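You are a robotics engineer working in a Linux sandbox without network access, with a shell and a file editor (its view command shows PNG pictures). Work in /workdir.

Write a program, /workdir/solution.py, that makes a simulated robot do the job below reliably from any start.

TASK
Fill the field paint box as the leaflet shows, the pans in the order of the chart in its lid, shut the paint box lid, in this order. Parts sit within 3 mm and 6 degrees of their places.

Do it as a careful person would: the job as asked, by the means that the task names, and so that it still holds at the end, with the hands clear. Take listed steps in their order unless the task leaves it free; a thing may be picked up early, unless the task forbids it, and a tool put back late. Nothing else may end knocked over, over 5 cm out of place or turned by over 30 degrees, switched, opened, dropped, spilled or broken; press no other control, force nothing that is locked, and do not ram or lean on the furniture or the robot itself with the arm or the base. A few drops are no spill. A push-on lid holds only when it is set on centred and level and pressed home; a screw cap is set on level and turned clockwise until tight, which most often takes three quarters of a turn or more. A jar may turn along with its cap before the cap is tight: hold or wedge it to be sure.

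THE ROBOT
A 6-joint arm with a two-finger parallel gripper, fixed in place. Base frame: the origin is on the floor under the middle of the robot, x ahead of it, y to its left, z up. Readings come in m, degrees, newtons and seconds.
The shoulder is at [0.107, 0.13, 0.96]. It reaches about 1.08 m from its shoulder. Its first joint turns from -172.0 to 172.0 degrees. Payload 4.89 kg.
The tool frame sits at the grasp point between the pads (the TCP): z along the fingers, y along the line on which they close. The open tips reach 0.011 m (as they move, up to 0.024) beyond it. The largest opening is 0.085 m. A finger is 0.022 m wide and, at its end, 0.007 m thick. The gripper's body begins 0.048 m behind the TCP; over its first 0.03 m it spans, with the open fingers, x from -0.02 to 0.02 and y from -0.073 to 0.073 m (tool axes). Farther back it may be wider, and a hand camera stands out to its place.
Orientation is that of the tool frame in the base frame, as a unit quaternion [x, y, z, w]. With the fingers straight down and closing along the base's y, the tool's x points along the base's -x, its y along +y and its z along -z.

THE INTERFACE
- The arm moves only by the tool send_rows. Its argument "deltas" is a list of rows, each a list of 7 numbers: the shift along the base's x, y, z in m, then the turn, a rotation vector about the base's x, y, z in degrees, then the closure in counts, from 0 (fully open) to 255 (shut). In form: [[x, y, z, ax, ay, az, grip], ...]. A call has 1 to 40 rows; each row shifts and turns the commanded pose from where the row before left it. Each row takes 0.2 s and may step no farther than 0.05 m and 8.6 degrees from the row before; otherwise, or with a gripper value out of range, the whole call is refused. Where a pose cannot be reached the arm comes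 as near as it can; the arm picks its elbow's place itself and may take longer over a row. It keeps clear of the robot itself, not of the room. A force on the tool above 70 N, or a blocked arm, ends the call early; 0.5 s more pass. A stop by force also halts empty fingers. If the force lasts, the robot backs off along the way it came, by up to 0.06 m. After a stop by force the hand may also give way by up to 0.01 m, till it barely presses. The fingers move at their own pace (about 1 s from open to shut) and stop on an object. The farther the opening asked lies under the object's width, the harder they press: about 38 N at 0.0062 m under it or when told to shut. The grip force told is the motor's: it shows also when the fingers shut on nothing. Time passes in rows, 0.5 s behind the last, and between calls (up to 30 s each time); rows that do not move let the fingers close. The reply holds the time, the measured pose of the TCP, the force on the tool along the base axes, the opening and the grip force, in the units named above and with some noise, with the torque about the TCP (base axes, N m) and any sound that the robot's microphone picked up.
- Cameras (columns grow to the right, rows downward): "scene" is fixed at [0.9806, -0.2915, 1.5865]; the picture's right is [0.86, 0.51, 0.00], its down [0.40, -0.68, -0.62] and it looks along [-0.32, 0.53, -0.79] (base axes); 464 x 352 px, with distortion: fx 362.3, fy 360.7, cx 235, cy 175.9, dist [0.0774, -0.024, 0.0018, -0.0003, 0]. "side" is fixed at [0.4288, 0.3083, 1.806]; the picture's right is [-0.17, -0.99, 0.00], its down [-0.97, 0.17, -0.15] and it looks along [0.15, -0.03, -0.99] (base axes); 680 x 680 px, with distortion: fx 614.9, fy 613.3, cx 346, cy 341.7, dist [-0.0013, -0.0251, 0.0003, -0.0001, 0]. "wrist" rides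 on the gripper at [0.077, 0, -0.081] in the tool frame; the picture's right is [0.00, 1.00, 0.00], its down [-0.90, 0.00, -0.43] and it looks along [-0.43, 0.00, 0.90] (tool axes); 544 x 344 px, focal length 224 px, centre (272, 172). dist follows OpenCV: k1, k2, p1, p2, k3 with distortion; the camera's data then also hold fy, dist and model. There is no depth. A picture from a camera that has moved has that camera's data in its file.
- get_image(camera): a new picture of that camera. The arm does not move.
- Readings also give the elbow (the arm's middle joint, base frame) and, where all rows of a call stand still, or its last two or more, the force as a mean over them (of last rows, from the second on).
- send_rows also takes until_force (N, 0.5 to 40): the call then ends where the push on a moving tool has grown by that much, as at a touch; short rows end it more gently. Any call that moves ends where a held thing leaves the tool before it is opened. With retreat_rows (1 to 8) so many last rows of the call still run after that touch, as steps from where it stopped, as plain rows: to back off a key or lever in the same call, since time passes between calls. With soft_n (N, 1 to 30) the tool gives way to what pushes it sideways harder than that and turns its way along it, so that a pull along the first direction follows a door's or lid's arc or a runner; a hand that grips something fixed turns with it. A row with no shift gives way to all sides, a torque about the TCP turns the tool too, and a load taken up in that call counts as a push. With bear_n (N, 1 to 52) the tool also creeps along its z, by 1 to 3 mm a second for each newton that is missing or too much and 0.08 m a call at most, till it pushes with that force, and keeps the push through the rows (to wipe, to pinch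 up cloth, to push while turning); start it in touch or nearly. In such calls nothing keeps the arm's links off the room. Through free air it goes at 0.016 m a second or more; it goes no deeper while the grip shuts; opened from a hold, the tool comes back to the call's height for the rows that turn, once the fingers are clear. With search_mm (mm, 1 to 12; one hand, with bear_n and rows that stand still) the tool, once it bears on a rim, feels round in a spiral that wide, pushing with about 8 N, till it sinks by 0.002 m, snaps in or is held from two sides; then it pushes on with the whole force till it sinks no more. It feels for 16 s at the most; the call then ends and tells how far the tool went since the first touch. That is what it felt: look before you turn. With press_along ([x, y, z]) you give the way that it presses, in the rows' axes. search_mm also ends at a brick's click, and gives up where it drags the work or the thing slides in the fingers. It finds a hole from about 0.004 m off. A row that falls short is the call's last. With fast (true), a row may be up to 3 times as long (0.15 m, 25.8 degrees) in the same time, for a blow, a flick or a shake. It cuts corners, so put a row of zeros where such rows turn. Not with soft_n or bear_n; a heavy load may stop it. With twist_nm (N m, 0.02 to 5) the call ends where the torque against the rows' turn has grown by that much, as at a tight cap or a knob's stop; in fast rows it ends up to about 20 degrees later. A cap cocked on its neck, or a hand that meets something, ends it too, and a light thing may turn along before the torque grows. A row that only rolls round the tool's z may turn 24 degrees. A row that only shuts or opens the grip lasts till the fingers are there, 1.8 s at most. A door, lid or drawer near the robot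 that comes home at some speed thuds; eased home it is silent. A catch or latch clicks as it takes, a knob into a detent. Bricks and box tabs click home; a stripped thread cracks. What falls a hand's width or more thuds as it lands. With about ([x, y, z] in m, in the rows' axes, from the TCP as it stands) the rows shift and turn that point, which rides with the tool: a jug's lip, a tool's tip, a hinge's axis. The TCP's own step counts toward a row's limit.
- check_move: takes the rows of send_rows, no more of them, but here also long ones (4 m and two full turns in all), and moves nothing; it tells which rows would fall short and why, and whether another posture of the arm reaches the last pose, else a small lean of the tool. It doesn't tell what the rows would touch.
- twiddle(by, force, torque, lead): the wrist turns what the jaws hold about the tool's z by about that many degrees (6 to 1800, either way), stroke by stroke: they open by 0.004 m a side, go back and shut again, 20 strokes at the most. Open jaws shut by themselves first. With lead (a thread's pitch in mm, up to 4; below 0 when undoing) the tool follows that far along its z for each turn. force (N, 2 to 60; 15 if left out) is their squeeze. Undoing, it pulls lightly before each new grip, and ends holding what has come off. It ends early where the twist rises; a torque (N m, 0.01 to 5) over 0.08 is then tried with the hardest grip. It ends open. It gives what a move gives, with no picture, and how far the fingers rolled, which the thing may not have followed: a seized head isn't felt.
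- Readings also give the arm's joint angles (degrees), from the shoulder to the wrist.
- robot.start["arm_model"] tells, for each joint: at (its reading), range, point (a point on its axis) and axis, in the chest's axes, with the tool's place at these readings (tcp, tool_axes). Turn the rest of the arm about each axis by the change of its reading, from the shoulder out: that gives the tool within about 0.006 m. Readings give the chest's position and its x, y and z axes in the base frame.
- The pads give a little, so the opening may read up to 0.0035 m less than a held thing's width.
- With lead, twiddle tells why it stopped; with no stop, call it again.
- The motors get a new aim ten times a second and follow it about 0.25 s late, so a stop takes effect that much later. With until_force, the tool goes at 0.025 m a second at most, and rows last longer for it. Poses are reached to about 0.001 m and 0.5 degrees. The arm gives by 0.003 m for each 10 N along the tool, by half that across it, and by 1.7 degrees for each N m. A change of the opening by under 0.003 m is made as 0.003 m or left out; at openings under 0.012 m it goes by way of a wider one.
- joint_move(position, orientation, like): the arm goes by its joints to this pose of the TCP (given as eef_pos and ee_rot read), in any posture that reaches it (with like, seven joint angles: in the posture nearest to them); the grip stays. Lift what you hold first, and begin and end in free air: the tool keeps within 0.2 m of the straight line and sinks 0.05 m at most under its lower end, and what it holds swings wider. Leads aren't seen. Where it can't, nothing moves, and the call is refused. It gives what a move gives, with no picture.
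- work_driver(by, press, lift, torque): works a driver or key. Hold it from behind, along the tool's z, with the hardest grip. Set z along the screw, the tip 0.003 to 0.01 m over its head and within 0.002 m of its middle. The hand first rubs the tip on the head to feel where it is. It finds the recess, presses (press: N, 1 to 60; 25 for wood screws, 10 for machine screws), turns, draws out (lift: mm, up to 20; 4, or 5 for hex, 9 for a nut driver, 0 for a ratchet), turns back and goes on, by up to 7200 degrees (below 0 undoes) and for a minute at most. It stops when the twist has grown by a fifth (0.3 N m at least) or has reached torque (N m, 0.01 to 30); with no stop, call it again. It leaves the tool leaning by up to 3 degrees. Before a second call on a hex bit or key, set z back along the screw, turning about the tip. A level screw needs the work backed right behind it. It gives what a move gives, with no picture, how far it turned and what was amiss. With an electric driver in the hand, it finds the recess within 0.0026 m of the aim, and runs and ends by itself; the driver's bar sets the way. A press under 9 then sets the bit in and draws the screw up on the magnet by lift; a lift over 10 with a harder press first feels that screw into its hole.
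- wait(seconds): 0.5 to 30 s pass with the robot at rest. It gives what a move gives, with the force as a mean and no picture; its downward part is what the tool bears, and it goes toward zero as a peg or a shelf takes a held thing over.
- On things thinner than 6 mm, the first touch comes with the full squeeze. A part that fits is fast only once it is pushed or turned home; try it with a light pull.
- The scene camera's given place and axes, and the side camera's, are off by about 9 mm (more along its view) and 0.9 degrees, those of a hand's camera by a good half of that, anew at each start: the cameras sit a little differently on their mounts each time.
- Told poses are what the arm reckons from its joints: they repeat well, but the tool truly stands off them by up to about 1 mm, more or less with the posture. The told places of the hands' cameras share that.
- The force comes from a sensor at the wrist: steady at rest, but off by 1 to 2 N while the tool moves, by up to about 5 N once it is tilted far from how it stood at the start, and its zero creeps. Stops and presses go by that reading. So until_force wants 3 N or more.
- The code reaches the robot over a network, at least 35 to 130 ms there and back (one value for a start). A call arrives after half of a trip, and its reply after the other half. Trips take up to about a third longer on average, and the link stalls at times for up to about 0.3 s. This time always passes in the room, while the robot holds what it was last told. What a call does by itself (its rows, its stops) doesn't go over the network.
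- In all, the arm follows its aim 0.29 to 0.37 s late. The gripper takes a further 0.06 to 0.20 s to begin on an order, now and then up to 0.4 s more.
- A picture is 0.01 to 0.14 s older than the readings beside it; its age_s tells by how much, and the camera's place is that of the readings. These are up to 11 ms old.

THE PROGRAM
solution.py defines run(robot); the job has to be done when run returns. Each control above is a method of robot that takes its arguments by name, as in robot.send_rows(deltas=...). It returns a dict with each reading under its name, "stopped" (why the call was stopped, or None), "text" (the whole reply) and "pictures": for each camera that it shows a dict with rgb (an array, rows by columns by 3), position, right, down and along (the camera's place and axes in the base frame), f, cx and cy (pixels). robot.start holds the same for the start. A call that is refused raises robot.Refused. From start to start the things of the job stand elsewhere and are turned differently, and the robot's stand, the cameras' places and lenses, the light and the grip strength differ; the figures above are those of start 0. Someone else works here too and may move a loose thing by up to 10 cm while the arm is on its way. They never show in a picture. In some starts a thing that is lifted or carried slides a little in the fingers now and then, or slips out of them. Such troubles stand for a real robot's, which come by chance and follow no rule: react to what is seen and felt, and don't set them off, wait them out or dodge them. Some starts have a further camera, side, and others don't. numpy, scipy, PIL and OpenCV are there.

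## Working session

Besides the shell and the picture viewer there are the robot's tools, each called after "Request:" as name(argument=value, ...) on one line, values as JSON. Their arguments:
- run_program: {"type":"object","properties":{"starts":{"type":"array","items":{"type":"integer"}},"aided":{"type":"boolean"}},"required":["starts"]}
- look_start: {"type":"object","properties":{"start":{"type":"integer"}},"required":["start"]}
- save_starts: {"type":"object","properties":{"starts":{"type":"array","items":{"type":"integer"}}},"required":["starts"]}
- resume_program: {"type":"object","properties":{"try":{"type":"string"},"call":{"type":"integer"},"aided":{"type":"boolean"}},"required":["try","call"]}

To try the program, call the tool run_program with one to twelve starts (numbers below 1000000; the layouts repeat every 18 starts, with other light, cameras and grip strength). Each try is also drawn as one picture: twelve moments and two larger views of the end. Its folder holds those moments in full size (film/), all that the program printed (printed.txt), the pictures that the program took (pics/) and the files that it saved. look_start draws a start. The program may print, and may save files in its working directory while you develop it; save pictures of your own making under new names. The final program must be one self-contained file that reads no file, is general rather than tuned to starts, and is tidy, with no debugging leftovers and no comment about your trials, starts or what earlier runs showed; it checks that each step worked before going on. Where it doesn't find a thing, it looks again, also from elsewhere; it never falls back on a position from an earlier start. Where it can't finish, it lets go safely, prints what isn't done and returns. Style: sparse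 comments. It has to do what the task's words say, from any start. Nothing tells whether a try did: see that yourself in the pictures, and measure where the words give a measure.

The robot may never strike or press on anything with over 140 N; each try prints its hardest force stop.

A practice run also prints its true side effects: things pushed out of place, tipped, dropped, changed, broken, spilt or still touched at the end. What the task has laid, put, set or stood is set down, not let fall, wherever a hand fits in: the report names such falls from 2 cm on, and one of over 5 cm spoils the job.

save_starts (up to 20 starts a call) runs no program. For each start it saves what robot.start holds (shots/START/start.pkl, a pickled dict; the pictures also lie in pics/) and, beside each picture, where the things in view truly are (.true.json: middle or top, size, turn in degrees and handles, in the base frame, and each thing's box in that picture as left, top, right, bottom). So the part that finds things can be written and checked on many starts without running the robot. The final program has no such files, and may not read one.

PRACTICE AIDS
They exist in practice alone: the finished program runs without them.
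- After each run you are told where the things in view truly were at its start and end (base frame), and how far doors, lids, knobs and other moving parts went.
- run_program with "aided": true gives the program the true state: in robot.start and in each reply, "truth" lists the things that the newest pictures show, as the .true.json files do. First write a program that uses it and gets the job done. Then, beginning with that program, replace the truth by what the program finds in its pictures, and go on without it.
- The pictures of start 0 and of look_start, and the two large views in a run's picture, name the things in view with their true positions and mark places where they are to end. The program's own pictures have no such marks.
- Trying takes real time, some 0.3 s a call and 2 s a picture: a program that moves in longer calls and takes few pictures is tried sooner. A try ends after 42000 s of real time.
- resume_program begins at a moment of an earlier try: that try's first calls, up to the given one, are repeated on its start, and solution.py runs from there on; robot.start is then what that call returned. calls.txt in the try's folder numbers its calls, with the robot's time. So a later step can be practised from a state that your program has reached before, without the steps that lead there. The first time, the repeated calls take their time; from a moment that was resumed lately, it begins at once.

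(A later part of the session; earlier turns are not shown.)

```bash
cd /workdir && cat src/p1_base.py src/p2_parts.py
```

```text
"""Fill the field paint box as its leaflet shows, then shut the lid.

Lengths are in mm and angles in degrees. The work frame lies under the middle
of the box, on the mat: x to the right, y towards the hinge, z up.
"""
import collections
import copy
import heapq
import itertools

import cv2
import numpy as np
from scipy import ndimage
from scipy.optimize import least_squares, linear_sum_assignment
from scipy.spatial.transform import Rotation

X, Y, Z = np.eye(3)
norm = np.linalg.norm


class Trouble(Exception):
    """A step did not work out."""


# ---------------------------------------------------------------- geometry

def shift(x=0.0, y=0.0, z=0.0):
    T = np.eye(4)
    T[:3, 3] = x, y, z
    return T


def turn(axis, degrees=1.0):
    T = np.eye(4)
    T[:3, :3] = cv2.Rodrigues(np.radians(degrees) * np.asarray(axis, float))[0]
    return T


def frame(origin, x, y, z):
    T = shift(*origin)
    T[:3, :3] = np.column_stack([x, y, z])
    return T


def twist(v):
    return shift(*v[:3]) @ turn(v[3:6])


def inv(T):
    return frame(-T[:3, 3] @ T[:3, :3], *T[:3, :3])


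def attitude(T):
    return frame((0, 0, 0), *T[:3, :3].T)


def apply(T, points):
    return np.asarray(points, float) @ T[:3, :3].T + T[:3, 3]


def unit(v):
    return v / (norm(v, axis=-1, keepdims=True) + 1e-12)


def rotvec(T):
    return Rotation.from_matrix(T[:3, :3]).as_rotvec(degrees=True)


def bearing(v):
    return np.degrees(np.arctan2(v[1], v[0]))


def between(a, b):
    return np.degrees(np.arccos(np.clip(unit(a) @ unit(b), -1, 1)))


def wrap(angle, period=360.0):
    return (angle + period / 2) % period - period / 2


def flat(x, y, z, yaw):
    return shift(x, y, z) @ turn(Z, yaw)


def swing(a, b):
    """The shortest turn that takes direction a to b."""
    return turn(unit(np.cross(a, b)), between(a, b))


class Block:
    """A cuboid solid."""

    def __init__(self, T, half):
        self.T, self.half = T, np.asarray(half, float)

    @classmethod
    def span(cls, xs, ys, zs):
        low, high = np.sort([xs, ys, zs]).T
        return cls(shift(*(low + high) / 2), (high - low) / 2)

    def moved(self, T):
        return Block(T @ self.T, self.half)

    def grown(self, by):
        return Block(self.T, self.half + by)

    def corners(self):
        return apply(self.T, self.half * list(itertools.product((-1, 1), repeat=3)))

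    def skin(self, step):
        ticks = [np.linspace(-h, h, int(np.ceil(2 * h / step)) + 1) for h in self.half]
        grid = np.stack(np.meshgrid(*ticks), -1).reshape(-1, 3)
        return apply(self.T, grid[(abs(grid) > self.half - 1e-6).any(1)])

    def distance(self, points):
        d = abs(apply(inv(self.T), points)) - self.half
        return norm(np.maximum(d, 0), axis=-1) + np.minimum(d.max(-1), 0)

    def hides(self, points, eye):
        back = inv(self.T)
        start = apply(back, points)
        way = unit(apply(back, eye) - start) + 1e-9
        a, b = (-self.half - start) / way, (self.half - start) / way
        enter, leave = np.minimum(a, b).max(1), np.maximum(a, b).min(1)
        return leave > np.maximum(enter, 0) + 0.6


def moved(blocks, T):
    return [b.moved(T) for b in blocks]


def lowest(blocks):
    return min(b.corners()[:, 2].min() for b in blocks)


def clearance(poses, movers, obstacles, far=25.0):
    """For each pose, the least gap between the movers at that pose and the obstacles."""
    A = (poses[:, None] @ np.array([b.T for b in movers])).reshape(-1, 4, 4)
    size_a = np.tile([b.half for b in movers], (len(poses), 1))
    B, size_b = np.array([b.T for b in obstacles]), np.array([b.half for b in obstacles])
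    offset = np.einsum("nmi,mij->nmj", A[:, None, :3, 3] - B[:, :3, 3], B[:, :3, :3])
    n, m = np.nonzero(norm(np.maximum(abs(offset) - size_b, 0), axis=2) < norm(size_a, axis=1)[:, None] + far)
    R, t, a, b = B[m, :3, :3].transpose(0, 2, 1) @ A[n, :3, :3], offset[n, m], size_a[n], size_b[m]
    S = abs(R)
    gaps = [abs(t) - b - (S * a[:, None]).sum(2),
            abs((R * t[:, :, None]).sum(1)) - a - (S * b[:, :, None]).sum(1)]
    up, down = [1, 2, 0], [2, 0, 1]
    for i, j, k in zip(range(3), up, down):
        across = (abs(t[:, [k]] * R[:, j] - t[:, [j]] * R[:, k]) - b[:, [j]] * S[:, k] - b[:, [k]] * S[:, j]
                  - a[:, up] * S[:, i, down] - a[:, down] * S[:, i, up])
        sine = np.sqrt(np.maximum(1 - R[:, i] ** 2, 1e-9))
        gaps.append(np.where(sine > 0.05, across / sine, -np.inf))
    least = np.full(len(poses), far)
    np.minimum.at(least, n // len(movers), np.hstack(gaps).max(1))
    return least


class Shape:
    """Points along a thing's edges, each with its tangent, the way to its
    darker side, the normal of its face and whether that contrast is certain.
    swells says that blur widens the bright side; play is the misfit allowed, in pixels."""

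    def __init__(self, edges, blocks=(), channel="white", swells=False, play=0.9):
        rows = np.vstack(edges)
        self.points, self.along, self.out, self.normal = np.split(rows[:, :12], 4, axis=1)
        self.signed = rows[:, 12] > 0
        self.blocks, self.channel, self.swells, self.play = list(blocks), channel, swells, play


def edge(a, b, out, normal=Z, signed=True, step=3.0, trim=1.5):
    a, b = np.asarray(a, float), np.asarray(b, float)
    length = norm(b - a)
    s = np.linspace(trim, length - trim, max(2, round(length / step)))[:, None]
    rest = np.r_[unit(b - a), out, normal, signed]
    return np.hstack([a + s * unit(b - a), np.tile(rest, (len(s), 1))])


def outline(T, hx, hy, bright=True, **options):
    """The edges of a rectangle that is brighter, or darker, than its surround."""
    x, y, z, c = T[:3].T
    sign = 1 if bright else -1
    return [edge(c + s * h * u - k * v, c + s * h * u + k * v, sign * s * u, z, **options)
            for u, h, v, k in ((x, hx, y, hy), (y, hy, x, hx)) for s in (-1, 1)]


def ring(radius, z, bright=True, signed=True, count=40):
    a = np.linspace(0, 2 * np.pi, count, endpoint=False)
    radial = np.column_stack([np.cos(a), np.sin(a), 0 * a])
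    return np.hstack([radius * radial + z * Z, np.cross(Z, radial), radial * (1 if bright else -1),
                      np.tile(np.r_[Z, signed], (count, 1))])


# ---------------------------------------------------------------- the parts

BOX_X, BOX_Y, BOX_TOP, WALL, BOX_FLOOR = 108.25, 74.25, 15.5, 3.0, 3.9
DIVIDER_TOP, DIVIDER_HALF = 10.5, 1.25
SIDE_DIVIDER, FRONT_DIVIDER, CUP_DIVIDER, TUBE_DIVIDER = 59.8, -47.9, 12.2, 18.5
LID_DEPTH, CHART_DEPTH, LID_OPEN = 11.0, 8.15, 115.0
SWATCH_HALF, SWATCH_PITCH = (15.05, 22.4), 33.1
SWATCHES = np.array([[(column - 2.5) * SWATCH_PITCH, -rise, CHART_DEPTH]
                     for rise in (109.1, 42.3) for column in range(6)])
CHART_PAPER = np.array([(x, -y, CHART_DEPTH) for x in range(-95, 96, 5) for y in (14, 69, 75, 81, 137)])

HOLDER_HALF = (80.7, 58.0)
PLATE, CELL_TOP, RIB_TOP, RIB_HALF = 2.3, 7.0, 17.8, (35.0, 2.0)
CELL_HALF, CELL_WALL, PITCH = (11.0, 16.0), 2.2, 26.15
CELLS = np.array([[(column - 2.5) * PITCH, y] for y in (30.0, -30.0) for column in range(6)])

PAN_HALF = np.array([10.0, 15.0, 6.0])
PAN_RIM = 1.5


def lid_pose(angle):
    """The lid's frame: on the hinge, and in line with the box's when shut."""
    return shift(0, BOX_Y, BOX_TOP) @ turn(X, -angle)


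def box_shape():
    ix, iy = BOX_X - WALL, BOX_Y - WALL
    walls = [Block.span((s * ix, s * BOX_X), (-BOX_Y, BOX_Y), (0, BOX_TOP)) for s in (-1, 1)]
    walls += [Block.span((-BOX_X, BOX_X), (s * iy, s * BOX_Y), (0, BOX_TOP)) for s in (-1, 1)]
    height, thick = (0, DIVIDER_TOP), np.array([-DIVIDER_HALF, DIVIDER_HALF])
    dividers = [
        Block.span((-ix, ix), FRONT_DIVIDER + thick, height),
        Block.span(SIDE_DIVIDER + thick, (FRONT_DIVIDER, iy), height),
        Block.span((SIDE_DIVIDER, ix), CUP_DIVIDER + thick, height),
        Block.span(TUBE_DIVIDER + thick, (-iy, FRONT_DIVIDER), height)]
    top = shift(z=BOX_TOP)
    edges = outline(top, BOX_X, BOX_Y, signed=False, step=6)[:3]
    edges += outline(top, ix, iy, signed=False, step=6)[:3]
    for d in dividers:
        sides = outline(d.T @ shift(z=d.half[2]), *d.half[:2], signed=False, step=6, trim=5)
        edges += sides[:2] if d.half[0] < d.half[1] else sides[2:]
    floor = Block.span((-BOX_X, BOX_X), (-BOX_Y, BOX_Y), (0, BOX_FLOOR))
    return Shape(edges, walls + dividers + [floor])


def lid_shape():
    ix, length, depth = BOX_X - WALL, 2 * BOX_Y, (0, LID_DEPTH)
    blocks = [Block.span((-BOX_X, BOX_X), (-length, 0), (CHART_DEPTH, LID_DEPTH))]
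    blocks += [Block.span((s * ix, s * BOX_X), (-length, 0), depth) for s in (-1, 1)]
    blocks += [Block.span((-BOX_X, BOX_X), ys, depth) for ys in ((-WALL, 0), (-length, WALL - length))]
    edges = [e for s in SWATCHES
             for e in outline(shift(*s) @ turn(X, 180), *SWATCH_HALF, bright=False, step=7, trim=4)]
    return Shape(edges, blocks)


def holder_shape():
    (hx, hy), (cx, cy) = HOLDER_HALF, CELL_HALF
    height = (0, CELL_TOP)
    blocks = [Block.span((-hx, hx), (-hy, hy), (0, PLATE)),
              Block(shift(z=RIB_TOP / 2), (*RIB_HALF, RIB_TOP / 2))]
    edges = outline(shift(z=PLATE), hx, hy, step=6)[2:]
    edges += outline(shift(z=RIB_TOP), *RIB_HALF, signed=False, step=5)[2:]
    for x, y in CELLS:
        edges += outline(shift(x, y, CELL_TOP), cx, cy, bright=False, step=5, trim=3)
    for y in CELLS[::6, 1]:
        edges += outline(shift(0, y, CELL_TOP), 3 * PITCH + 2, cy + CELL_WALL, step=6, trim=3)
        blocks += [Block.span((-hx, hx), (y + s * cy, y + s * (cy + CELL_WALL)), height) for s in (-1, 1)]
        blocks += [Block.span((x - 2, x + 2), (y - cy, y + cy), height) for x in PITCH * np.arange(-3, 4)]
    return Shape(edges, blocks)


def rod_shape(sections, eye, channel="white"):
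    """The outline and the colour bands of a round rod along x, as seen from eye.

    A section gives x, two half widths, and the tone of the stretch after it:
    1 for brighter than the ground, -1 for darker, 0 to leave it out.
    """
    def point(section, angle):
        x, wide, high, _ = section
        angle = np.arctan2(eye[2] / high, eye[1] / wide) + np.radians(angle)
        return np.array([x, wide * np.cos(angle), high * np.sin(angle)])

    edges, facing = [], unit(eye)
    for i, section in enumerate(sections):
        before, tone = sections[i - 1][3], section[3]
        for side in (-90, 90) if tone else ():
            a, b = point(section, side), point(sections[i + 1], side)
            if norm(b - a) > 6:
                edges.append(edge(a, b, tone * np.sign(side) * unit(np.cross(X, eye)), facing, step=2.5))
        if tone != before:
            end_on = (i == 0 and eye[0] < section[0]) or (i == len(sections) - 1 and eye[0] > section[0])
            arc = [point(section, 180 * end_on + a) for a in (-45, -15, 15, 45)]
            edges += [edge(a, b, np.sign(before - tone) * X, facing, trim=0.7) for a, b in zip(arc, arc[1:])]
    return Shape(edges, channel=channel, play=1.1)


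def hull_edges(points, eye, signed=True):
    """The outline of a convex thing that is brighter than its ground, as seen from eye."""
    seen = apply(swing(eye, Z), points - eye)
    hull = points[cv2.convexHull(np.float32(1000 * seen[:, :2] / seen[:, 2:]), returnPoints=False)[:, 0]]
    edges = []
    for a, b in zip(hull, np.roll(hull, 1, 0)):
        out = unit(np.cross(b - a, eye))
        if norm(np.cross(b - a, unit(eye))) > 4:
            edges.append(edge(a, b, out * np.sign(out @ a), unit(eye), signed, 2.5, 1))
    return np.vstack(edges)


BOX, LID, HOLDER = box_shape(), lid_shape(), holder_shape()
RING = ring(1, 0, count=8)[:, :3]


# ---------------------------------------------------------------- the hand

PAD_HALF, PAD_THICK, PAD_LENGTH, WIDEST = 11.0, 7.5, 37.5, 85.0
HAND_BODY = [Block.span((-20, 20), (-43, 43), (-105, -48)),
             Block.span((-38, 38), (-38, 38), (-215, -100)),
             Block.span((-58, -28), (-19, 19), (-123, -84)),
             Block.span((35, 70), (-8, 8), (-130, -100)),
             Block.span((58, 108), (-25, 25), (-125, -74))]


def tip_reach(gap):
    """How far the finger tips stand out beyond the TCP."""
    return np.sqrt(57.5 ** 2 - (gap / 2 - 5.5) ** 2) - 33.0


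def corner_dip(pitch):
    """How much lower than its middle a pitched finger tip's corner is."""
    return PAD_HALF * abs(np.tan(np.radians(pitch)))


def finger_blocks(gap):
    h, tip = gap / 2, tip_reach(gap)
    heel = np.array([0, h + 26, tip - 52])
    knuckle = np.array([0, 58.0 + 0.06 * gap, -68 - 0.2 * gap])
    blocks = []
    for s in (-1, 1):
        side = np.array([1, s, 1])
        bar = unit((heel - knuckle) * side)
        blocks += [
            Block.span((-PAD_HALF, PAD_HALF), (s * h, s * (h + PAD_THICK)), (tip - PAD_LENGTH, tip)),
            Block.span((-8, 8), (s * h, s * (h + 13.5)), (tip - 45, tip - 6)),
            Block.span((-15, 15), (s * h, s * (h + 30)), (tip - 60, tip - 40)),
            Block(frame((heel + knuckle) * side / 2, X, np.cross(bar, X), bar),
                  (19, 7.5, norm(heel - knuckle) / 2 + 6))]
    return blocks
```

```bash
cd /workdir && cat src/p3_vision.py src/p4_find.py
```

```text
# ---------------------------------------------------------------- pictures

GRID_STEP, GRID_HEIGHT = 1.25, 6.0
GRID = np.stack(np.meshgrid(np.arange(-530, 520, GRID_STEP), np.arange(-220, 420, GRID_STEP), 0), -1)[:, :, 0]


def sample(image, pixels):
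    return cv2.remap(image, np.float32(pixels), None, cv2.INTER_LINEAR, borderMode=cv2.BORDER_REPLICATE)


class Rig:
    """What all views share: the work frame, the camera's pose on the tool and the light's colour."""

    def __init__(self, mount):
        self.work, self.mount, self.light = np.eye(4), mount, np.ones(3, np.float32)


def told_pose(picture):
    u, _, v = np.linalg.svd([picture["right"], picture["down"], picture["along"]])
    return frame(1000 * np.asarray(picture["position"]), *(u @ v))


class View:
    """A picture of the hand camera; tool is the TCP's pose in the base frame."""

    def __init__(self, picture, rig, tool, gap):
        self.rig, self.tool, self.gap, self.rgb = rig, tool, gap, picture["rgb"]
        self.linear = cv2.GaussianBlur(255 * (np.float32(self.rgb) / 255) ** 2.2, (0, 0), 0.6)
        self.focal = picture["f"]
        self.centre = np.array([picture["cx"], picture["cy"]]) - 0.5
        self.update()

    def update(self):
        r, g, b = np.moveaxis(self.linear / self.rig.light, 2, 0)
        self.channels = {"white": np.minimum(np.minimum(r, g), b), "warm": r,
                         "yellow": 100 + 100 * (g - b) / (g + b + 1), "red": 100 + 100 * (r - g) / (r + g + 1)}
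        self.blind = self.cover(finger_blocks(self.gap) + HAND_BODY[:1], inv(self.rig.mount), 0.8)

    def cover(self, blocks, to_camera=None, grow=0.0):
        """A mask of the pixels that these blocks take up."""
        to_camera = inv(self.pose) if to_camera is None else to_camera
        mask = np.zeros(self.rgb.shape[:2], np.uint8)
        for block in blocks:
            points = apply(to_camera, block.grown(grow).skin(max(block.half) / 2))
            points = points[points[:, 2] > 10]
            if len(points):
                cv2.fillConvexPoly(mask, cv2.convexHull(np.int32(self.pixels(points).round())), 1)
        return mask

    @property
    def pose(self):
        return inv(self.rig.work) @ self.tool @ self.rig.mount

    @property
    def eye(self):
        return self.pose[:3, 3]

    def pixels(self, points):
        """Where points, given in the camera's frame, lie in the picture."""
        return points[..., :2] / np.maximum(points[..., 2:], 1.0) * self.focal + self.centre

    def project(self, points):
        return self.pixels(apply(inv(self.pose), points))

    def rays(self, pixels):
        p = (np.asarray(pixels, float).reshape(-1, 2) - self.centre) / self.focal
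        return np.column_stack([p, np.ones(len(p))]) @ self.pose[:3, :3].T

    def on_level(self, pixels, z):
        rays = self.rays(pixels)
        return self.eye + rays * (z - self.eye[2]) / rays[:, 2:]

    def shows(self, pixels, fingers=True, margin=3):
        height, width = self.blind.shape
        u, v = np.moveaxis(pixels, -1, 0)
        inside = (u > margin) & (v > margin) & (u < width - 1 - margin) & (v < height - 1 - margin)
        if fingers:
            inside &= self.blind[np.int32(v * inside + 0.5), np.int32(u * inside + 0.5)] == 0
        return inside

    def sees(self, points, blocks=()):
        points = np.asarray(points, float).reshape(-1, 3)
        seen = self.shows(self.project(points))
        for block in blocks:
            seen &= ~block.hides(points, self.eye)
        return seen

    def colours(self, points):
        """The colours at these points, as under white light."""
        return sample(self.linear, self.project(np.reshape(points, (-1, 1, 3))))[:, 0] / self.rig.light

    def from_above(self, z, screens):
        """The channels, redrawn on the grid at that height; nan where it is not seen."""
        points = apply(inv(self.pose), GRID + z * Z)
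        at = self.pixels(points)
        hidden = sample(self.blind | self.cover(screens, grow=2), at) > 0
        seen = self.shows(at, False) & ~hidden & (points[..., 2] > 30) & (points[..., 2] < 520)
        return {name: np.where(seen, sample(c, at), np.nan) for name, c in self.channels.items()}


class Sighting:
    """A shape's edges as matched in one view, for a pose in the camera's frame."""

    def __init__(self, view, shape, T, reach, blocks=(), fingers=True):
        points, eye = shape.points, inv(T)[:3, 3]
        at = view.pixels(apply(T, points))
        keep = view.shows(at, fingers, reach + 2)
        keep &= (unit(eye - points) * shape.normal).sum(1) > 0.12
        for block in [*shape.blocks, *blocks]:
            keep[keep] = ~block.hides(points[keep], eye)
        self.view, self.play, self.points, at = view, shape.play, points[keep], at[keep]
        along = unit(view.pixels(apply(T, self.points + 0.1 * shape.along[keep])) - at)
        out = view.pixels(apply(T, self.points + 0.1 * shape.out[keep])) - at
        self.normal = unit(out - along * (out * along).sum(1, keepdims=True))

        steps = np.arange(-reach - 1, reach + 1.01, 0.5)
        line = at[:, None] + steps[:, None] * self.normal[:, None]
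        profile = line[..., 0]
        if len(at):
            profile = sum(sample(view.channels[shape.channel], line + k * along[:, None]) for k in (-1, 0, 1)) / 3
        slope = profile[:, :-2] - profile[:, 2:]
        slope = np.where(shape.signed[keep, None], slope, abs(slope))
        left, middle, right = slope[:, :-2], slope[:, 1:-1], slope[:, 2:]
        steps = steps[2:-2]
        merit = np.where((middle >= left) & (middle > right), np.sqrt(np.maximum(middle, 0)), 0)
        best = np.arange(len(at)), (merit * np.exp(-0.5 * (steps / reach) ** 2)).argmax(1)
        bend = np.maximum(2 * middle[best] - left[best] - right[best], 1e-6)
        offset = steps[best[1]] + np.clip(0.25 * (right[best] - left[best]) / bend, -0.5, 0.5)
        contrast = merit[best] ** 2 / (profile.mean(1) + 4)
        self.weight = np.clip((contrast - 0.015) / 0.06, 0, 1)
        if shape.swells:
            offset -= np.clip(offset @ self.weight / (self.weight.sum() + 1), 0, 1.2)
        self.target = at + offset[:, None] * self.normal

    def errors(self, T):
        return ((self.view.pixels(apply(T, self.points)) - self.target) * self.normal).sum(1)

    def agrees(self, T):
        return self.weight * (abs(self.errors(T)) < self.play)


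def align(place, items, slack, reaches=(5, 3, 2)):
    """Find the values x for which shapes, posed by place(x), lie on their edges.

    items holds the other arguments of a Sighting for each of these poses; slack
    is how far each value may be from 0. Also gives how well each item agrees.
    """
    slack = np.asarray(slack, float)
    x = np.zeros(len(slack))
    for reach in reaches:
        sightings = [Sighting(item[0], item[1], T, reach, *item[2:]) for item, T in zip(items, place(x))]

        def errors(values):
            return np.concatenate([s.errors(T) for s, T in zip(sightings, place(values))])

        weight, r = np.concatenate([s.weight for s in sightings]), errors(x)
        J = np.column_stack([(errors(x + 1e-3 * d) - r) / 1e-3 for d in np.eye(len(x))])
        step = np.zeros(len(x))
        for scale in np.geomspace(reach / 2, max(0.3, reach / 8), 6):
            w = weight / (1 + ((r + J @ step) / scale) ** 2) / scale
            step = -np.linalg.solve((J.T * w) @ J + np.diag(slack ** -2), (J.T * w) @ r + x / slack ** 2)
        x += step
    return x, [s.agrees(T) for s, T in zip(sightings, place(x))]


def share(agreements, least=12):
    """The part of the visible edge points that was found in place."""
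    return sum(a.sum() for a in agreements) / max(least, sum(len(a) for a in agreements))



# ---------------------------------------------------------------- finding things

def patches(view, smallest=18, largest=14000):
    """The four-cornered areas of even colour, as corners in the picture."""
    smooth = cv2.GaussianBlur(np.float32(view.rgb), (0, 0), 0.7)
    slope = np.sqrt(sum((cv2.Sobel(smooth, -1, *d, scale=0.125) ** 2).sum(2) for d in ((1, 0), (0, 1))))
    quads = []
    for level in (4, 6.5, 10, 16):
        seeds = cv2.connectedComponents(np.uint8(slope < level), connectivity=4)[1]
        seeds[np.bincount(seeds.ravel())[seeds] < 5] = 0
        labels = cv2.watershed(np.uint8(smooth), seeds)
        areas = np.bincount(np.maximum(labels, 0).ravel())
        for label, box in enumerate(ndimage.find_objects(np.maximum(labels, 0)), 1):
            if not smallest < areas[label] < largest:
                continue
            v, u = np.nonzero(labels[box] == label)
            inside = np.column_stack([u + box[1].start, v + box[0].start])
            hull = cv2.convexHull(np.float32(inside))
            if len(hull) < 4 or not view.shows(inside.mean(0)):
                continue
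            quad = cv2.approxPolyN(hull, 4).reshape(-1, 2).astype(float)
            if len(quad) == 4 and areas[label] > 0.8 * cv2.contourArea(np.float32(quad)):
                if not any(norm(quad[:, None] - q, axis=2).min(1).max() < 2 for q in quads):
                    quads.append(quad)
    return np.reshape(quads, (-1, 4, 2))


def spot_box(view):
    """The box's pose, from the grid of swatches in its open lid, or None."""
    quads = patches(view, 50)
    if len(quads) < 8:
        return None
    centres, sizes = quads.mean(1), np.sqrt([cv2.contourArea(q) for q in np.float32(quads)])
    colours = view.rgb[tuple(np.int32(centres[:, ::-1].T))].astype(float)
    vivid = np.flatnonzero(np.ptp(colours, axis=1) > 0.4 * colours.max(1))
    swatches, rays, camera = apply(lid_pose(LID_OPEN), SWATCHES), view.rays(centres), inv(view.pose)
    downs = rays / -rays[:, 2:]

    def match(T, size):
        off = norm(view.project(apply(T, swatches))[:, None] - centres, axis=2) / size
        off[:, abs(np.log(sizes / size)) > 0.55] = 9
        return off.min(1), off.argmin(1)

    guesses = []
    for a, b in itertools.permutations(vivid, 2):
        apart = norm(centres[a] - centres[b]) / sizes[a]
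        if 0.6 < apart < 2 and 0.75 < sizes[a] / sizes[b] < 1.3 and max(rays[[a, b], 2]) < -0.1:
            step = downs[b] - downs[a]
            depth = SWATCH_PITCH / norm(step)
            for k in (0, 1, 2, 3, 4, 6, 7, 8, 9, 10) if 120 < depth < 700 else ():
                T = flat(*view.eye + depth * downs[a], bearing(step)) @ shift(*-swatches[k])
                guesses.append((np.exp(-(match(T, sizes[a])[0] / 0.45) ** 2).sum(), T, sizes[a]))
    best, box, tried = 0.45, None, []
    for _, T, size in sorted(guesses, key=lambda g: -g[0])[:8]:
        for _ in range(2):
            off, which = match(T, size)
            near, goal = swatches[off < 0.5], centres[which[off < 0.5]]
            if len(near) > 3:
                T = T @ flat(*least_squares(lambda x: (view.project(apply(T @ flat(*x), near)) - goal).ravel(),
                                            np.zeros(4), loss="soft_l1", max_nfev=12).x)
        for guess in (T @ shift(k * SWATCH_PITCH) for k in range(-2, 3)):
            if all(norm(guess[:3, 3] - p) > 4 for p in tried):
                tried.append(guess[:3, 3])
                x, found = align(lambda x: [camera @ guess @ flat(*x) @ lid_pose(LID_OPEN)], [(view, LID)],
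                                 [9, 9, 9, 4], (3, 2))
                merit = (5 * found[0] - 4).sum() / len(LID.points)
                if merit > best:
                    best, box = merit, guess @ flat(*x)
    return box


def calibrate(rig, views):
    """Fit the camera's mount and the work frame to views of the box; gives the lid's angle."""
    slack = np.array([8, 8, 8, 1, 1, 1, 20, 20, 20, 3, 3])
    boxes = [(v, T) for v, T in zip(views, map(spot_box, views)) if T is not None]
    if len(boxes) < 3:
        raise Trouble("the chart was not seen from enough sides")
    middle = np.median([T[:3, 3] for _, T in boxes], axis=0)
    spotted = [(v, v.project(apply(T @ lid_pose(LID_OPEN), SWATCHES))) for v, T in boxes
               if norm(T[:3, 3] - middle) < 26]

    def poses(x, angle):
        box = [inv(twist(x[:6])) @ inv(v.pose) @ flat(*x[6:10]) for v in views]
        return box + [T @ lid_pose(angle + x[10]) for T in box]

    def adopt(x):
        rig.mount, rig.work = rig.mount @ twist(x[:6]), rig.work @ flat(*x[6:10])

    def errors(x):
        lids = dict(zip(views, poses(x, LID_OPEN)[len(views):]))
        return np.concatenate([(v.pixels(apply(lids[v], SWATCHES)) - at).ravel() for v, at in spotted] + [x / slack])

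    x = least_squares(errors, np.zeros(11), loss="soft_l1").x
    adopt(x)
    angle = LID_OPEN + x[10]
    paper = apply(lid_pose(angle), CHART_PAPER)
    tones = np.vstack([v.colours(paper[v.sees(paper)]) for v, _ in spotted])
    tones = tones[tones.min(1) > np.percentile(tones.min(1), 60)]
    rig.light = rig.light * np.median(tones / tones[:, 1:2], axis=0)
    for reaches in ((4, 3, 2), (2, 2)):
        for v in views:
            v.update()
        x, found = align(lambda x: poses(x, angle), [(v, s) for s in (BOX, LID) for v in views], slack, reaches)
        adopt(x)
        angle += x[10]
    if share(found[len(views):]) < 0.6:
        raise Trouble("the views of the box do not agree")
    return angle


def is_neutral(colour):
    return colour.max() < 1.35 * colour.min() + 1


def tone_of(colour, white, veil):
    """Hue and brightness, free of the light. veil evens out the gloss of the paint."""
    r, g, b = np.log(colour / white + veil)
    return np.array([r - g, b - g, 0.2 * (r + g + b)])


def read_chart(views, lid):
    middle, paper = Block(np.eye(4), (8, 12, 0)).skin(4), apply(lid, CHART_PAPER)
    tones = []
    for points in (apply(lid, s + middle) for s in SWATCHES):
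        seen = [tone_of(np.median(v.colours(points), 0), np.percentile(v.colours(paper[v.sees(paper)]), 80), 0.07)
                for v in views if v.sees(points).all()]
        if not seen:
            raise Trouble("the chart could not be read")
        tones.append(np.median(seen, 0))
    return np.array(tones)


def blobs(mask, lengths, widths, opening=3):
    """Level poses, x along the longer side, of the mask's patches that have about this size."""
    mask = cv2.morphologyEx(np.uint8(mask), cv2.MORPH_CLOSE, np.ones((3, 3)))
    size = int(opening / GRID_STEP) | 1
    mask = cv2.morphologyEx(mask, cv2.MORPH_OPEN, cv2.getStructuringElement(cv2.MORPH_ELLIPSE, (size, size)))
    for contour in cv2.findContours(mask, cv2.RETR_EXTERNAL, cv2.CHAIN_APPROX_SIMPLE)[0]:
        centre, sides, yaw = cv2.minAreaRect(np.float32(GRID[contour[:, 0, 1], contour[:, 0, 0], :2]))
        if lengths[0] < max(sides) < lengths[1] and widths[0] < min(sides) < widths[1]:
            yield np.array([*centre, GRID_HEIGHT]), yaw + 90 * (sides[1] > sides[0])


def face_poses(view, quad, half, z):
    """Poses, with their misfit, of a rectangle at about that height which would show as this quad."""
    corners = view.on_level(quad, z)
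    centre = corners.mean(0)
    ray, distance = unit(centre - view.eye), norm(centre - view.eye)
    rays = view.rays(quad)
    square_on = rays * (distance / (rays @ ray))[:, None]
    for k in (0, 1):
        axes = np.roll([(-1, 1, 1, -1), (-1, -1, 1, 1)], k, 1) / 4
        sides, level = axes @ square_on, axes @ corners
        grow = (1 + 0.7 * distance / view.focal / norm(sides, axis=1)) / half
        sides, level = sides * grow[:, None], level * grow[:, None]
        misfit = abs(np.linalg.svd(level, compute_uv=False) - 1).max()
        if misfit < 0.22:
            yield misfit, flat(*centre, bearing(level[1]) - 90)
        u, s, _ = np.linalg.svd(sides)
        if 0.82 < s[0] < 1.18 and s[1] > 0.4 * s[0] and misfit > 0.05:
            for sign in (-1, 1):
                x, y = unit(sides / s[0] + sign * np.sqrt(1 - (s[1] / s[0]) ** 2) * u[:, 1:] * ray)
                y *= -np.sign(np.cross(x, y) @ ray)
                if 10 < between(np.cross(x, y), Z) < 58:
                    yield 0.15 + abs(s[0] - 1), frame(centre, x, y, np.cross(x, y))


def find(kind, views, screens, levels, masked, known, plausible):
    """The things of a kind that the views show, surest first, apart from the known ones."""
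    found = []
    for view in views:
        for thing in kind.guesses(view, view.from_above(GRID_HEIGHT, [*screens, *masked]), levels):
            ray = unit(thing.at - view.eye)
            if any(norm(np.cross(t.at - thing.at, ray)) < 6 for t in known):
                continue
            if any(t.fit > 0.9 and t.seen > 1 and t.level and norm(np.cross(t.at - thing.at, ray)) < 14 for t in found):
                continue
            if thing.refine([view], screens).fit > kind.sure - 0.15:
                thing.refine(views, screens).rest_on(levels(thing.at), views, screens)
                supported = min(levels(thing.at)) - 6 < thing.lowest < max(levels(thing.at)) + 11
                if thing.fit > kind.sure and supported and plausible(thing) and thing.check(views, screens):
                    found.append(thing)
    things = []
    for thing in sorted(found, key=lambda t: -t.merit):
        if all(norm(thing.at - t.at) > 16 for t in things) and all(norm(thing.at - t.at) > 8 for t in known):
            things.append(thing)
    return things
```

```bash
cd /workdir && cat src/p4_things.py
```

```text
# ---------------------------------------------------------------- the loose things

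Grip = collections.namedtuple("Grip", "T width cost")
FROM_ABOVE = turn(Y, 180)


def grip_at(T, width, pitch, depth, offset=0.0, cost=0.0):
    """The jaws close along T's y; the tips, pitched from T's z, pass its origin by depth."""
    return Grip(T @ turn(Y, pitch) @ shift(offset, 0, depth - tip_reach(width)), width, cost)


class Thing:
    """A loose part. rise is how high its frame is over a level support."""

    name, half, rise, sure, squeeze = "", np.zeros(3), 0.0, 0.7, 3.0
    slack, reaches = (6, 6, 5, 12, 12, 12), (5, 3, 2)
    alike = [np.eye(4), turn(Z, 180)]
    drops, entry = (0.6, 1.2, 2.0, 3.0), BOX_TOP - BOX_FLOOR
    colour, skews = None, False

    def __init__(self, T):
        self.T, self.fit, self.seen, self.eye = T, 0.0, 0, None
        self.level = self.held = self.stowed = False

    @property
    def at(self):
        return self.T[:3, 3]

    @property
    def in_box(self):
        return max(abs(self.at[:2]) - (BOX_X, BOX_Y)) < 0

    @property
    def lowest(self):
        return lowest(self.blocks())

    @property
    def merit(self):
        return self.fit + 0.04 * min(self.seen, 3) + 0.04 * self.level

    @property
    def solids(self):
        return [Block(np.eye(4), self.half)]

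    def blocks(self):
        return moved(self.solids, self.T)

    def refine(self, views, screens, slack=None, reaches=None, axes=np.eye(4)):
        """Fit the pose to the views that show it; fit then tells how well they agree."""
        views = [v for v in views if self.held or v.sees(self.at + 0.5 * self.half.max() * RING, screens).mean() > 0.4]
        views = sorted(views, key=lambda v: norm(v.eye - self.at))[:4]
        views = [v for v in views if norm(v.eye - self.at) < max(400, 1.3 * norm(views[0].eye - self.at))]
        self.fit, self.seen, self.level = 0.0, len(views), False
        if views:
            self.eye, T, back = views[0].eye, self.T, inv(self.T)
            cameras, pivot = [inv(v.pose) for v in views], frame(self.at, *axes[:3, :3].T)
            items = [(v, self.shape(apply(back, v.eye)), moved(screens, back), not self.held) for v in views]

            def place(x):
                self.T = pivot @ twist(x) @ inv(pivot) @ T
                return [camera @ self.T for camera in cameras]

            slack = slack or np.multiply(self.slack, (1, 1, 0.15 if len(views) == 1 else 1, 1, 1, 1))
            found = align(place, items, slack, reaches or self.reaches)[1]
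            self.fit = share(found, 0.5 * len(items[0][1].points))
        return self

    def view_cost(self, direction, earlier):
        """How little a view from that direction adds to those from the earlier ones."""
        return sum(3 * max(0, 35 - between(direction, e)) for e in earlier)

    def misfit(self, goal):
        """How far, and by what angle, it is from that pose."""
        return norm(self.at - goal[:3, 3]), min(norm(rotvec(inv(goal) @ self.T @ A)) for A in self.alike)

    def check(self, views, screens):
        """Whether its colours bear out what its edges say."""
        return True

    def lying(self):
        """The nearest level attitude, and its height over the support."""
        return swing(self.T[:3, 2], Z) @ attitude(self.T), self.rise

    def rest_on(self, levels, views, screens):
        """Take it to lie flat on one of these levels, unless the views say otherwise."""
        R, rise = self.lying()
        z, tilt = min(levels, key=lambda z: abs(z + rise - self.at[2])) + rise, norm(rotvec(R @ inv(self.T)))
        if self.eye is not None and abs(z - self.at[2]) < 9 and tilt < 18:
            other, ray = copy.copy(self), self.at - self.eye
            other.T = shift(*self.at + ray * (z - self.at[2]) / ray[2]) @ R
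            other.refine(views, screens, (4, 4, 0.05, 0.02, 0.02, 8), (3, 2))
            if other.fit > self.fit - (0.12 if abs(z - self.at[2]) < 2.5 and tilt < 8 else 0.04):
                self.T, self.fit, self.level = other.T, other.fit, True
        return self

    def restings(self):
        """The ways to set it down for a new grip, the most useful first."""
        return [shift(z=self.rise)]

    def faces_gripped(self):
        return [(FROM_ABOVE, 2 * self.half[1]), (turn(Z, 90) @ FROM_ABOVE, 2 * self.half[0])]

    def loose_grips(self):
        """Grips by two opposite faces, from any side, rated by how much the pads cover."""
        grips = []
        for T, width in self.faces_gripped():
            face = Block(np.eye(4), abs(self.half @ abs(T[:3, :3])) * (1, 0, 1)).skin(1.5)
            for pitch, depth, offset in itertools.product(range(0, 360, 15), (4.5, 2, -1, -4), (0, 4, -4)):
                x, _, z = apply(turn(Y, -pitch), face).T
                area = 2.0 * ((abs(x - offset) < PAD_HALF) & (z < depth)).sum()
                if area > 45:
                    grips += [grip_at(T @ turn(Z, side), width, sign * pitch, depth, sign * offset, 2500 / area)
                              for side, sign in ((0, 1), (180, -1))]
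        return grips


class Holder(Thing):
    name, half, solids, squeeze = "pan holder", np.array([*HOLDER_HALF, 0]), HOLDER.blocks, 4.0
    slack, reaches, sure = (8, 8, 5, 2, 2, 4), (8, 5, 3, 2), 0.6
    alike, drops = [np.eye(4)], (0.3,)
    place = shift(-23.3, 12.3, BOX_FLOOR)

    def shape(self, eye):
        return HOLDER

    @classmethod
    def guesses(cls, view, top, levels):
        white = np.where(abs(top["yellow"] - 100) < 17, top["white"], np.nan)
        for factor in (1.5, 2, 2.6) if np.isfinite(white).any() else ():
            mask = ndimage.binary_closing(white > factor * np.nanpercentile(white, 35), iterations=3)
            for at, yaw in blobs(mask, (150, 185), (105, 140), 40):
                yield cls(flat(*at, wrap(yaw, 180)))

    def grips(self):
        rib = shift(z=CELL_TOP + 1.5) @ FROM_ABOVE
        return [grip_at(rib @ turn(Z, side), 2 * RIB_HALF[1], pitch, -corner_dip(pitch), cost=2 * abs(pitch))
                for side in (0, 180) for pitch in (0, 10, -10, 20, -20)]

    loose_grips = grips


class Cup(Thing):
    name, half, rise, squeeze = "water cup", np.array([18.0, 18.0, 9.0]), 9.0, 2.5
    slack, sure = (5, 5, 5, 10, 10, 0.01), 0.55
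    rim = Shape([ring(18.0, 9.0), ring(16.6, 9.0, bright=False)], swells=True)
    solids = [Block(turn(Z, a), (17.4, 4.7, 9)) for a in range(0, 180, 30)]
    alike = [turn(Z, a) for a in range(0, 360, 15)]
    place = shift(83.1, 42.4, BOX_FLOOR + rise)

    def shape(self, eye):
        return self.rim

    @classmethod
    def guesses(cls, view, top, levels):
        for z in (7, 13, 19):
            white = np.log(view.from_above(z, ())["white"] + 4)
            white = np.float32(np.where(np.isfinite(top["white"] + white), white, 0))
            ridge = np.minimum(cv2.morphologyEx(white, cv2.MORPH_TOPHAT, np.ones((5, 5))), 0.2)
            arcs = [sum(np.roll(ridge, np.int32(np.round(p[:2] / GRID_STEP)), (0, 1)) for p in arc)
                    for arc in np.split(ring(17.3, 0, count=32), 4)]
            merit = (np.min(arcs, 0) + np.mean(arcs, 0)) / (16 * 0.2)
            peaks = np.argwhere((merit == ndimage.maximum_filter(merit, 25)) & (merit > 0.3))
            for v, u in sorted(peaks, key=lambda p: -merit[tuple(p)])[:3]:
                yield cls(shift(*GRID[v, u, :2], z - cls.rise))

    def misfit(self, goal):
        return norm(self.at - goal[:3, 3]), between(self.T[:3, 2], Z)

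    def grips(self):
        return [grip_at(A @ FROM_ABOVE, 36, 0, -3.0) for A in self.alike]

    def loose_grips(self):
        return [grip_at(FROM_ABOVE, 36, pitch, depth, cost=10 - depth)
                for pitch in range(-45, 46, 15) for depth in (3, 0, -3)]


class Sponge(Thing):
    name, half, rise, squeeze = "sponge", np.array([17.0, 22.0, 8.5]), 8.5, 12.0
    reaches, skews = (7, 5, 3, 2), True
    hull = (Block(np.eye(4), half - 2).corners()[:, None] + 2 * unit(Block(np.eye(4), (1, 1, 1)).skin(1))).reshape(-1, 3)
    place = shift(83.1, -17.8, BOX_FLOOR + rise)

    def shape(self, eye):
        return Shape([hull_edges(self.hull, eye)], channel="yellow", swells=True, play=1.5)

    @classmethod
    def guesses(cls, view, top, levels):
        for at, yaw in blobs(top["yellow"] > 148, (36, 68), (27, 56)):
            tilts = [0 * X] + [18 * d for d in (X, -X, Y, -Y)] * (len(levels(at)) > 1)
            for tilt, z, quarter in itertools.product(tilts, levels(at), (90, 0)):
                centre = view.on_level(view.project(at), z + cls.rise + 0.15 * norm(tilt))[0]
                yield cls(shift(*centre) @ turn(tilt) @ turn(Z, yaw + quarter))

    def grips(self):
        return [grip_at(A @ FROM_ABOVE, 44, pitch, 0.5 - corner_dip(pitch), cost=abs(pitch))
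                for A in self.alike for pitch in (0, 12, -12)]


class Rod(Thing):
    """A round thing along x. Its bay is too narrow for the fingers, so it is let go at the rim."""

    drops, entry = (5.0, 6.0, 7.0, 8.0, 9.0, 10.0, 11.0, 12.0), 15.0
    waist, girth = 0.0, 0.0

    def rest_on(self, levels, views, screens):
        return self

    def misfit(self, goal):
        return norm(self.at - goal[:3, 3]), between(self.T[:3, 0], goal[:3, 0])

    def view_cost(self, direction, earlier):
        return super().view_cost(direction, earlier) + 80 * abs(direction @ self.T[:3, 0])

    def rod_grips(self, rolls, depths):
        return [grip_at(shift(self.waist) @ turn(X, roll) @ FROM_ABOVE @ turn(Z, side), self.girth, pitch,
                        depth - 0.8 * corner_dip(pitch), cost=abs(pitch) - depth)
                for roll, side, pitch, depth in itertools.product(rolls, (0, 180), (0, 12, -12, 24, -24), depths)]

    def grips(self):
        return self.rod_grips([-10], [2.0])

    def loose_grips(self):
        return self.rod_grips(range(-60, 61, 15), (4.0, 2.0))


class Brush(Rod):
    """Its red half lies towards -x."""

    name, half, rise, girth = "brush", np.array([55.5, 5.5, 5.5]), 5.5, 11.0
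    slack, sure = (6, 6, 5, 3, 3, 6), 0.55
    alike = [turn(X, a) for a in range(-50, 51, 10)]
    solids = [Block(turn(X, a), (55.5, 5.1, 2.1)) for a in range(0, 180, 45)]
    place = shift(-44.0, -60.2, BOX_FLOOR + rise)

    def shape(self, eye):
        red, channel = (1, "warm") if self.in_box else (-1, "white")
        return rod_shape([(-55.2, 4.2, 4.2, red), (-53, 5.5, 5.5, red), (0, 5.5, 5.5, 2), (53, 5.5, 5.5, 2),
                          (55.2, 4.2, 4.2, 0)], eye, channel)

    @classmethod
    def guesses(cls, view, top, levels):
        for at, yaw in blobs(top["red"] > 132, (42, 68), (6, 20)):
            for z in (*levels(at), 5.5):
                T = flat(*view.on_level(view.project(at), z + cls.rise)[0], yaw)
                ends = [apply(T, [(s * x, y, 2) for x in range(33, 78, 4) for y in (-2, 0, 2, 9, -9)]) for s in (1, -1)]
                ends = [np.log(view.colours(e).min(1) + 3).reshape(-1, 5) for e in ends]
                shine = [np.median(e[:, :3].max(1) - e[:, 3:].mean(1)) for e in ends]
                yield cls(T @ turn(Z, 180 * (shine[1] > shine[0])) @ shift(27.7))


class Tube(Rod):
    """Its cap lies towards +x."""

    name, half, rise, waist, girth, squeeze = "paint tube", np.array([35.5, 8.5, 7.0]), 6.0, 10.0, 14.0, 2.5
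    slack, reaches, sure = (6, 6, 5, 20, 20, 8), (6, 4, 3, 2), 0.6
    alike = [np.eye(4), turn(X, 180)]
    solids = [Block.span((-35.5, -5), (-8.5, 8.5), (-4, 4))]
    solids += [Block(shift(15) @ turn(X, a), (20.5, 6.5, 2.7)) for a in range(0, 180, 45)]
    place = shift(62.5, -60.2, BOX_FLOOR + rise)

    def shape(self, eye):
        dark = 0 if self.in_box else -1
        return rod_shape([(-35.3, 8.7, 1, 1), (-19.8, 8.2, 3, dark), (18.4, 6.4, 6.4, 1), (21, 6.3, 6.3, dark),
                          (35.6, 6.3, 6.3, 0)], eye)

    def check(self, views, screens):
        view = min(views, key=lambda v: norm(v.eye - self.eye))
        tail, body, cap = (np.median(view.colours(apply(self.T, [(x + d, 0, 0) for d in (-3, 0, 3)])), 0)
                           for x in (-28, 0, 28))
        return body[2] > 1.3 * body[0] and tail.min() > 2 * max(body.min(), cap.min())

    @classmethod
    def guesses(cls, view, top, levels):
        for at, yaw in blobs((top["red"] < 85) & (top["yellow"] < 88), (30, 58), (8, 24), 5):
            for roll, z, end in itertools.product((0, 50, -50), levels(at), (0, 180)):
                centre = view.on_level(view.project(at), z + cls.rise)[0]
                yield cls(flat(*centre, yaw + end) @ turn(Y, -3) @ turn(X, roll))


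class Pan(Thing):
    """Its paint lies towards +z. colour is its place in the chart, once its tone has been seen."""

    name, half, rise, sure = "paint pan", PAN_HALF, PAN_HALF[2], 0.72
    slack, reaches, drops = (4, 4, 4, 12, 12, 12), (3, 2, 2), (0.6, 1.2, 1.8, 2.4, 3.0, 3.6)
    entry = CELL_TOP - PLATE
    faces = [frame(PAN_HALF * n, u, np.cross(n, u), n) for n, u in ((Z, X), (-Z, X), (X, Z), (-X, Z), (Y, Z), (-Y, Z))]
    sizes = [abs(PAN_HALF @ abs(f[:3, :2])) for f in faces]
    rims = [np.vstack(outline(f, *s, step=2.2, trim=2)) for f, s in zip(faces, sizes)]
    paint = np.vstack(outline(faces[0], *sizes[0] - PAN_RIM - 0.1, bright=False, step=2.2, trim=2))
    hull = np.array([c - 0.5 * np.sign(c) * (1, 1, 0) * (c[2] < 0) for c in Block(np.eye(4), half).corners()])
    tone, sides_seen, skews = None, False, True

    @property
    def upper_face(self):
        return int(np.argmax([self.T[2, :3] @ f[:3, 2] + 0.35 * (i == 0) for i, f in enumerate(self.faces)]))

    def shape(self, eye):
        i = self.upper_face
        if self.held:
            # In the hand's shadow, the rim round the paint is too faint.
            rows = hull_edges(self.hull, eye, signed=False)
            return Shape([self.paint, rows[rows[:, 2] < self.half[2] - 0.1]] if eye[2] > 15 else [rows])
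        return Shape([self.rims[i]] + [self.paint] * (i == 0), swells=i == 0)

    def lying(self):
        face = self.faces[self.upper_face]
        return swing(self.T[:3, :3] @ face[:3, 2], Z) @ attitude(self.T), norm(face[:3, 3])

    def view_cost(self, direction, earlier):
        cost = super().view_cost(direction, earlier)
        return cost + 60 * (1 - abs(direction @ self.T[:3, 2])) * (self.upper_face > 1)

    def face_colours(self, i, views, screens):
        """From each view of a face: the colour of its middle, of its rim and of what lies round it."""
        T, size = self.T @ self.faces[i], self.sizes[i]
        middle = apply(T, Block(np.eye(4), (*0.5 * size, 0)).skin(3))
        borders = [apply(T, np.vstack(outline(np.eye(4), *size + d))[:, :3]) for d in (-PAN_RIM / 2, 4)]
        return [(np.median(v.colours(middle), 0), *[np.percentile(v.colours(b), 60, axis=0) for b in borders])
                for v in views if unit(v.eye - self.at) @ T[:3, 2] > 0.35 and v.sees(middle, screens).all()
                and norm(v.eye - self.at) < 1.5 * norm(self.eye - self.at)]

    def check(self, views, screens):
        i = self.upper_face
        seen = self.face_colours(i, views, screens)
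        plain = [is_neutral(middle) and middle.min() > 0.85 * rim.min() for middle, rim, _ in seen]
        bright = [max(middle.min(), rim.min()) > 1.2 * ground.min() for middle, rim, ground in seen]
        if not seen or np.mean(bright) < 0.4 or (np.mean(plain) > 0.5) == (i == 0):
            return False
        if i == 0:
            self.tone = np.median([tone_of(middle, rim.max(), 0.035) for middle, rim, _ in seen], 0)
        elif i > 1:
            self.turn_to_paint(np.median([middle.mean() for middle, _, _ in seen]), views, screens)
        return True

    def turn_to_paint(self, white, views, screens):
        """On its side, tell the paint from the bottom by its stronger or darker colour."""
        signs = []
        for i in (0, 1):
            tones = [tone_of(middle, white, 0.01) for middle, _, _ in self.face_colours(i, views, screens)]
            signs.append(np.median([max(norm(t[:2]) - 0.6, -1.15 - t[2]) for t in tones]) if tones else 0.0)
        self.sides_seen = any(signs)
        if signs[1] > signs[0]:
            self.T = self.T @ turn(self.faces[self.upper_face][:3, 2], 180)

    @classmethod
    def guesses(cls, view, top, levels):
        guesses = []
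        for quad in patches(view):
            centre = quad.mean(0)
            at = view.on_level(centre, GRID_HEIGHT)[0]
            v, u = np.int32((at[1::-1] - GRID[0, 0, 1::-1]) / GRID_STEP)
            if not (0 <= v < len(GRID) and 0 <= u < len(GRID[0]) and np.isfinite(top["white"][v, u])):
                continue
            middles = (quad + np.roll(quad, 1, 0)) / 2 - centre
            white = sample(view.channels["white"], [centre + middles * (1 + d / (norm(middles, axis=1) + 0.1))[:, None]
                                                    for d in (-2.5, 0.8, 1.6, 2.4, 3.2)])
            neutral, kinds = is_neutral(view.colours(at)[0]), []
            if not neutral or (white[1:].max(0) > 1.15 * white[0]).sum() >= 3:
                kinds += [(0, cls.sizes[0] - PAN_RIM / 2)]
            if neutral and (white[1:].min(0) < 0.8 * white[0]).sum() >= 3:
                kinds += [(i, cls.sizes[i]) for i in (1, 2, 4)]
            for (i, size), z in itertools.product(kinds, {*levels(at), np.mean(levels(at))}):
                for misfit, T in face_poses(view, quad, size, z + 2 * norm(cls.faces[i][:3, 3])):
                    guesses.append((misfit, T @ inv(cls.faces[i])))
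        return [cls(T) for _, T in sorted(guesses, key=lambda g: g[0])]

    def grips(self):
        return [grip_at(A @ FROM_ABOVE, 30, 0, -1.5) for A in self.alike]

    def faces_gripped(self):
        return super().faces_gripped() + [(turn(X, 90), 2 * self.half[2])]

    def restings(self):
        return [shift(z=norm(self.faces[i][:3, 3])) @ attitude(inv(self.faces[i])) for i in (0, 2, 3, 4, 5, 1)]


KINDS = (Holder, Sponge, Brush, Tube, Cup, Pan)
```

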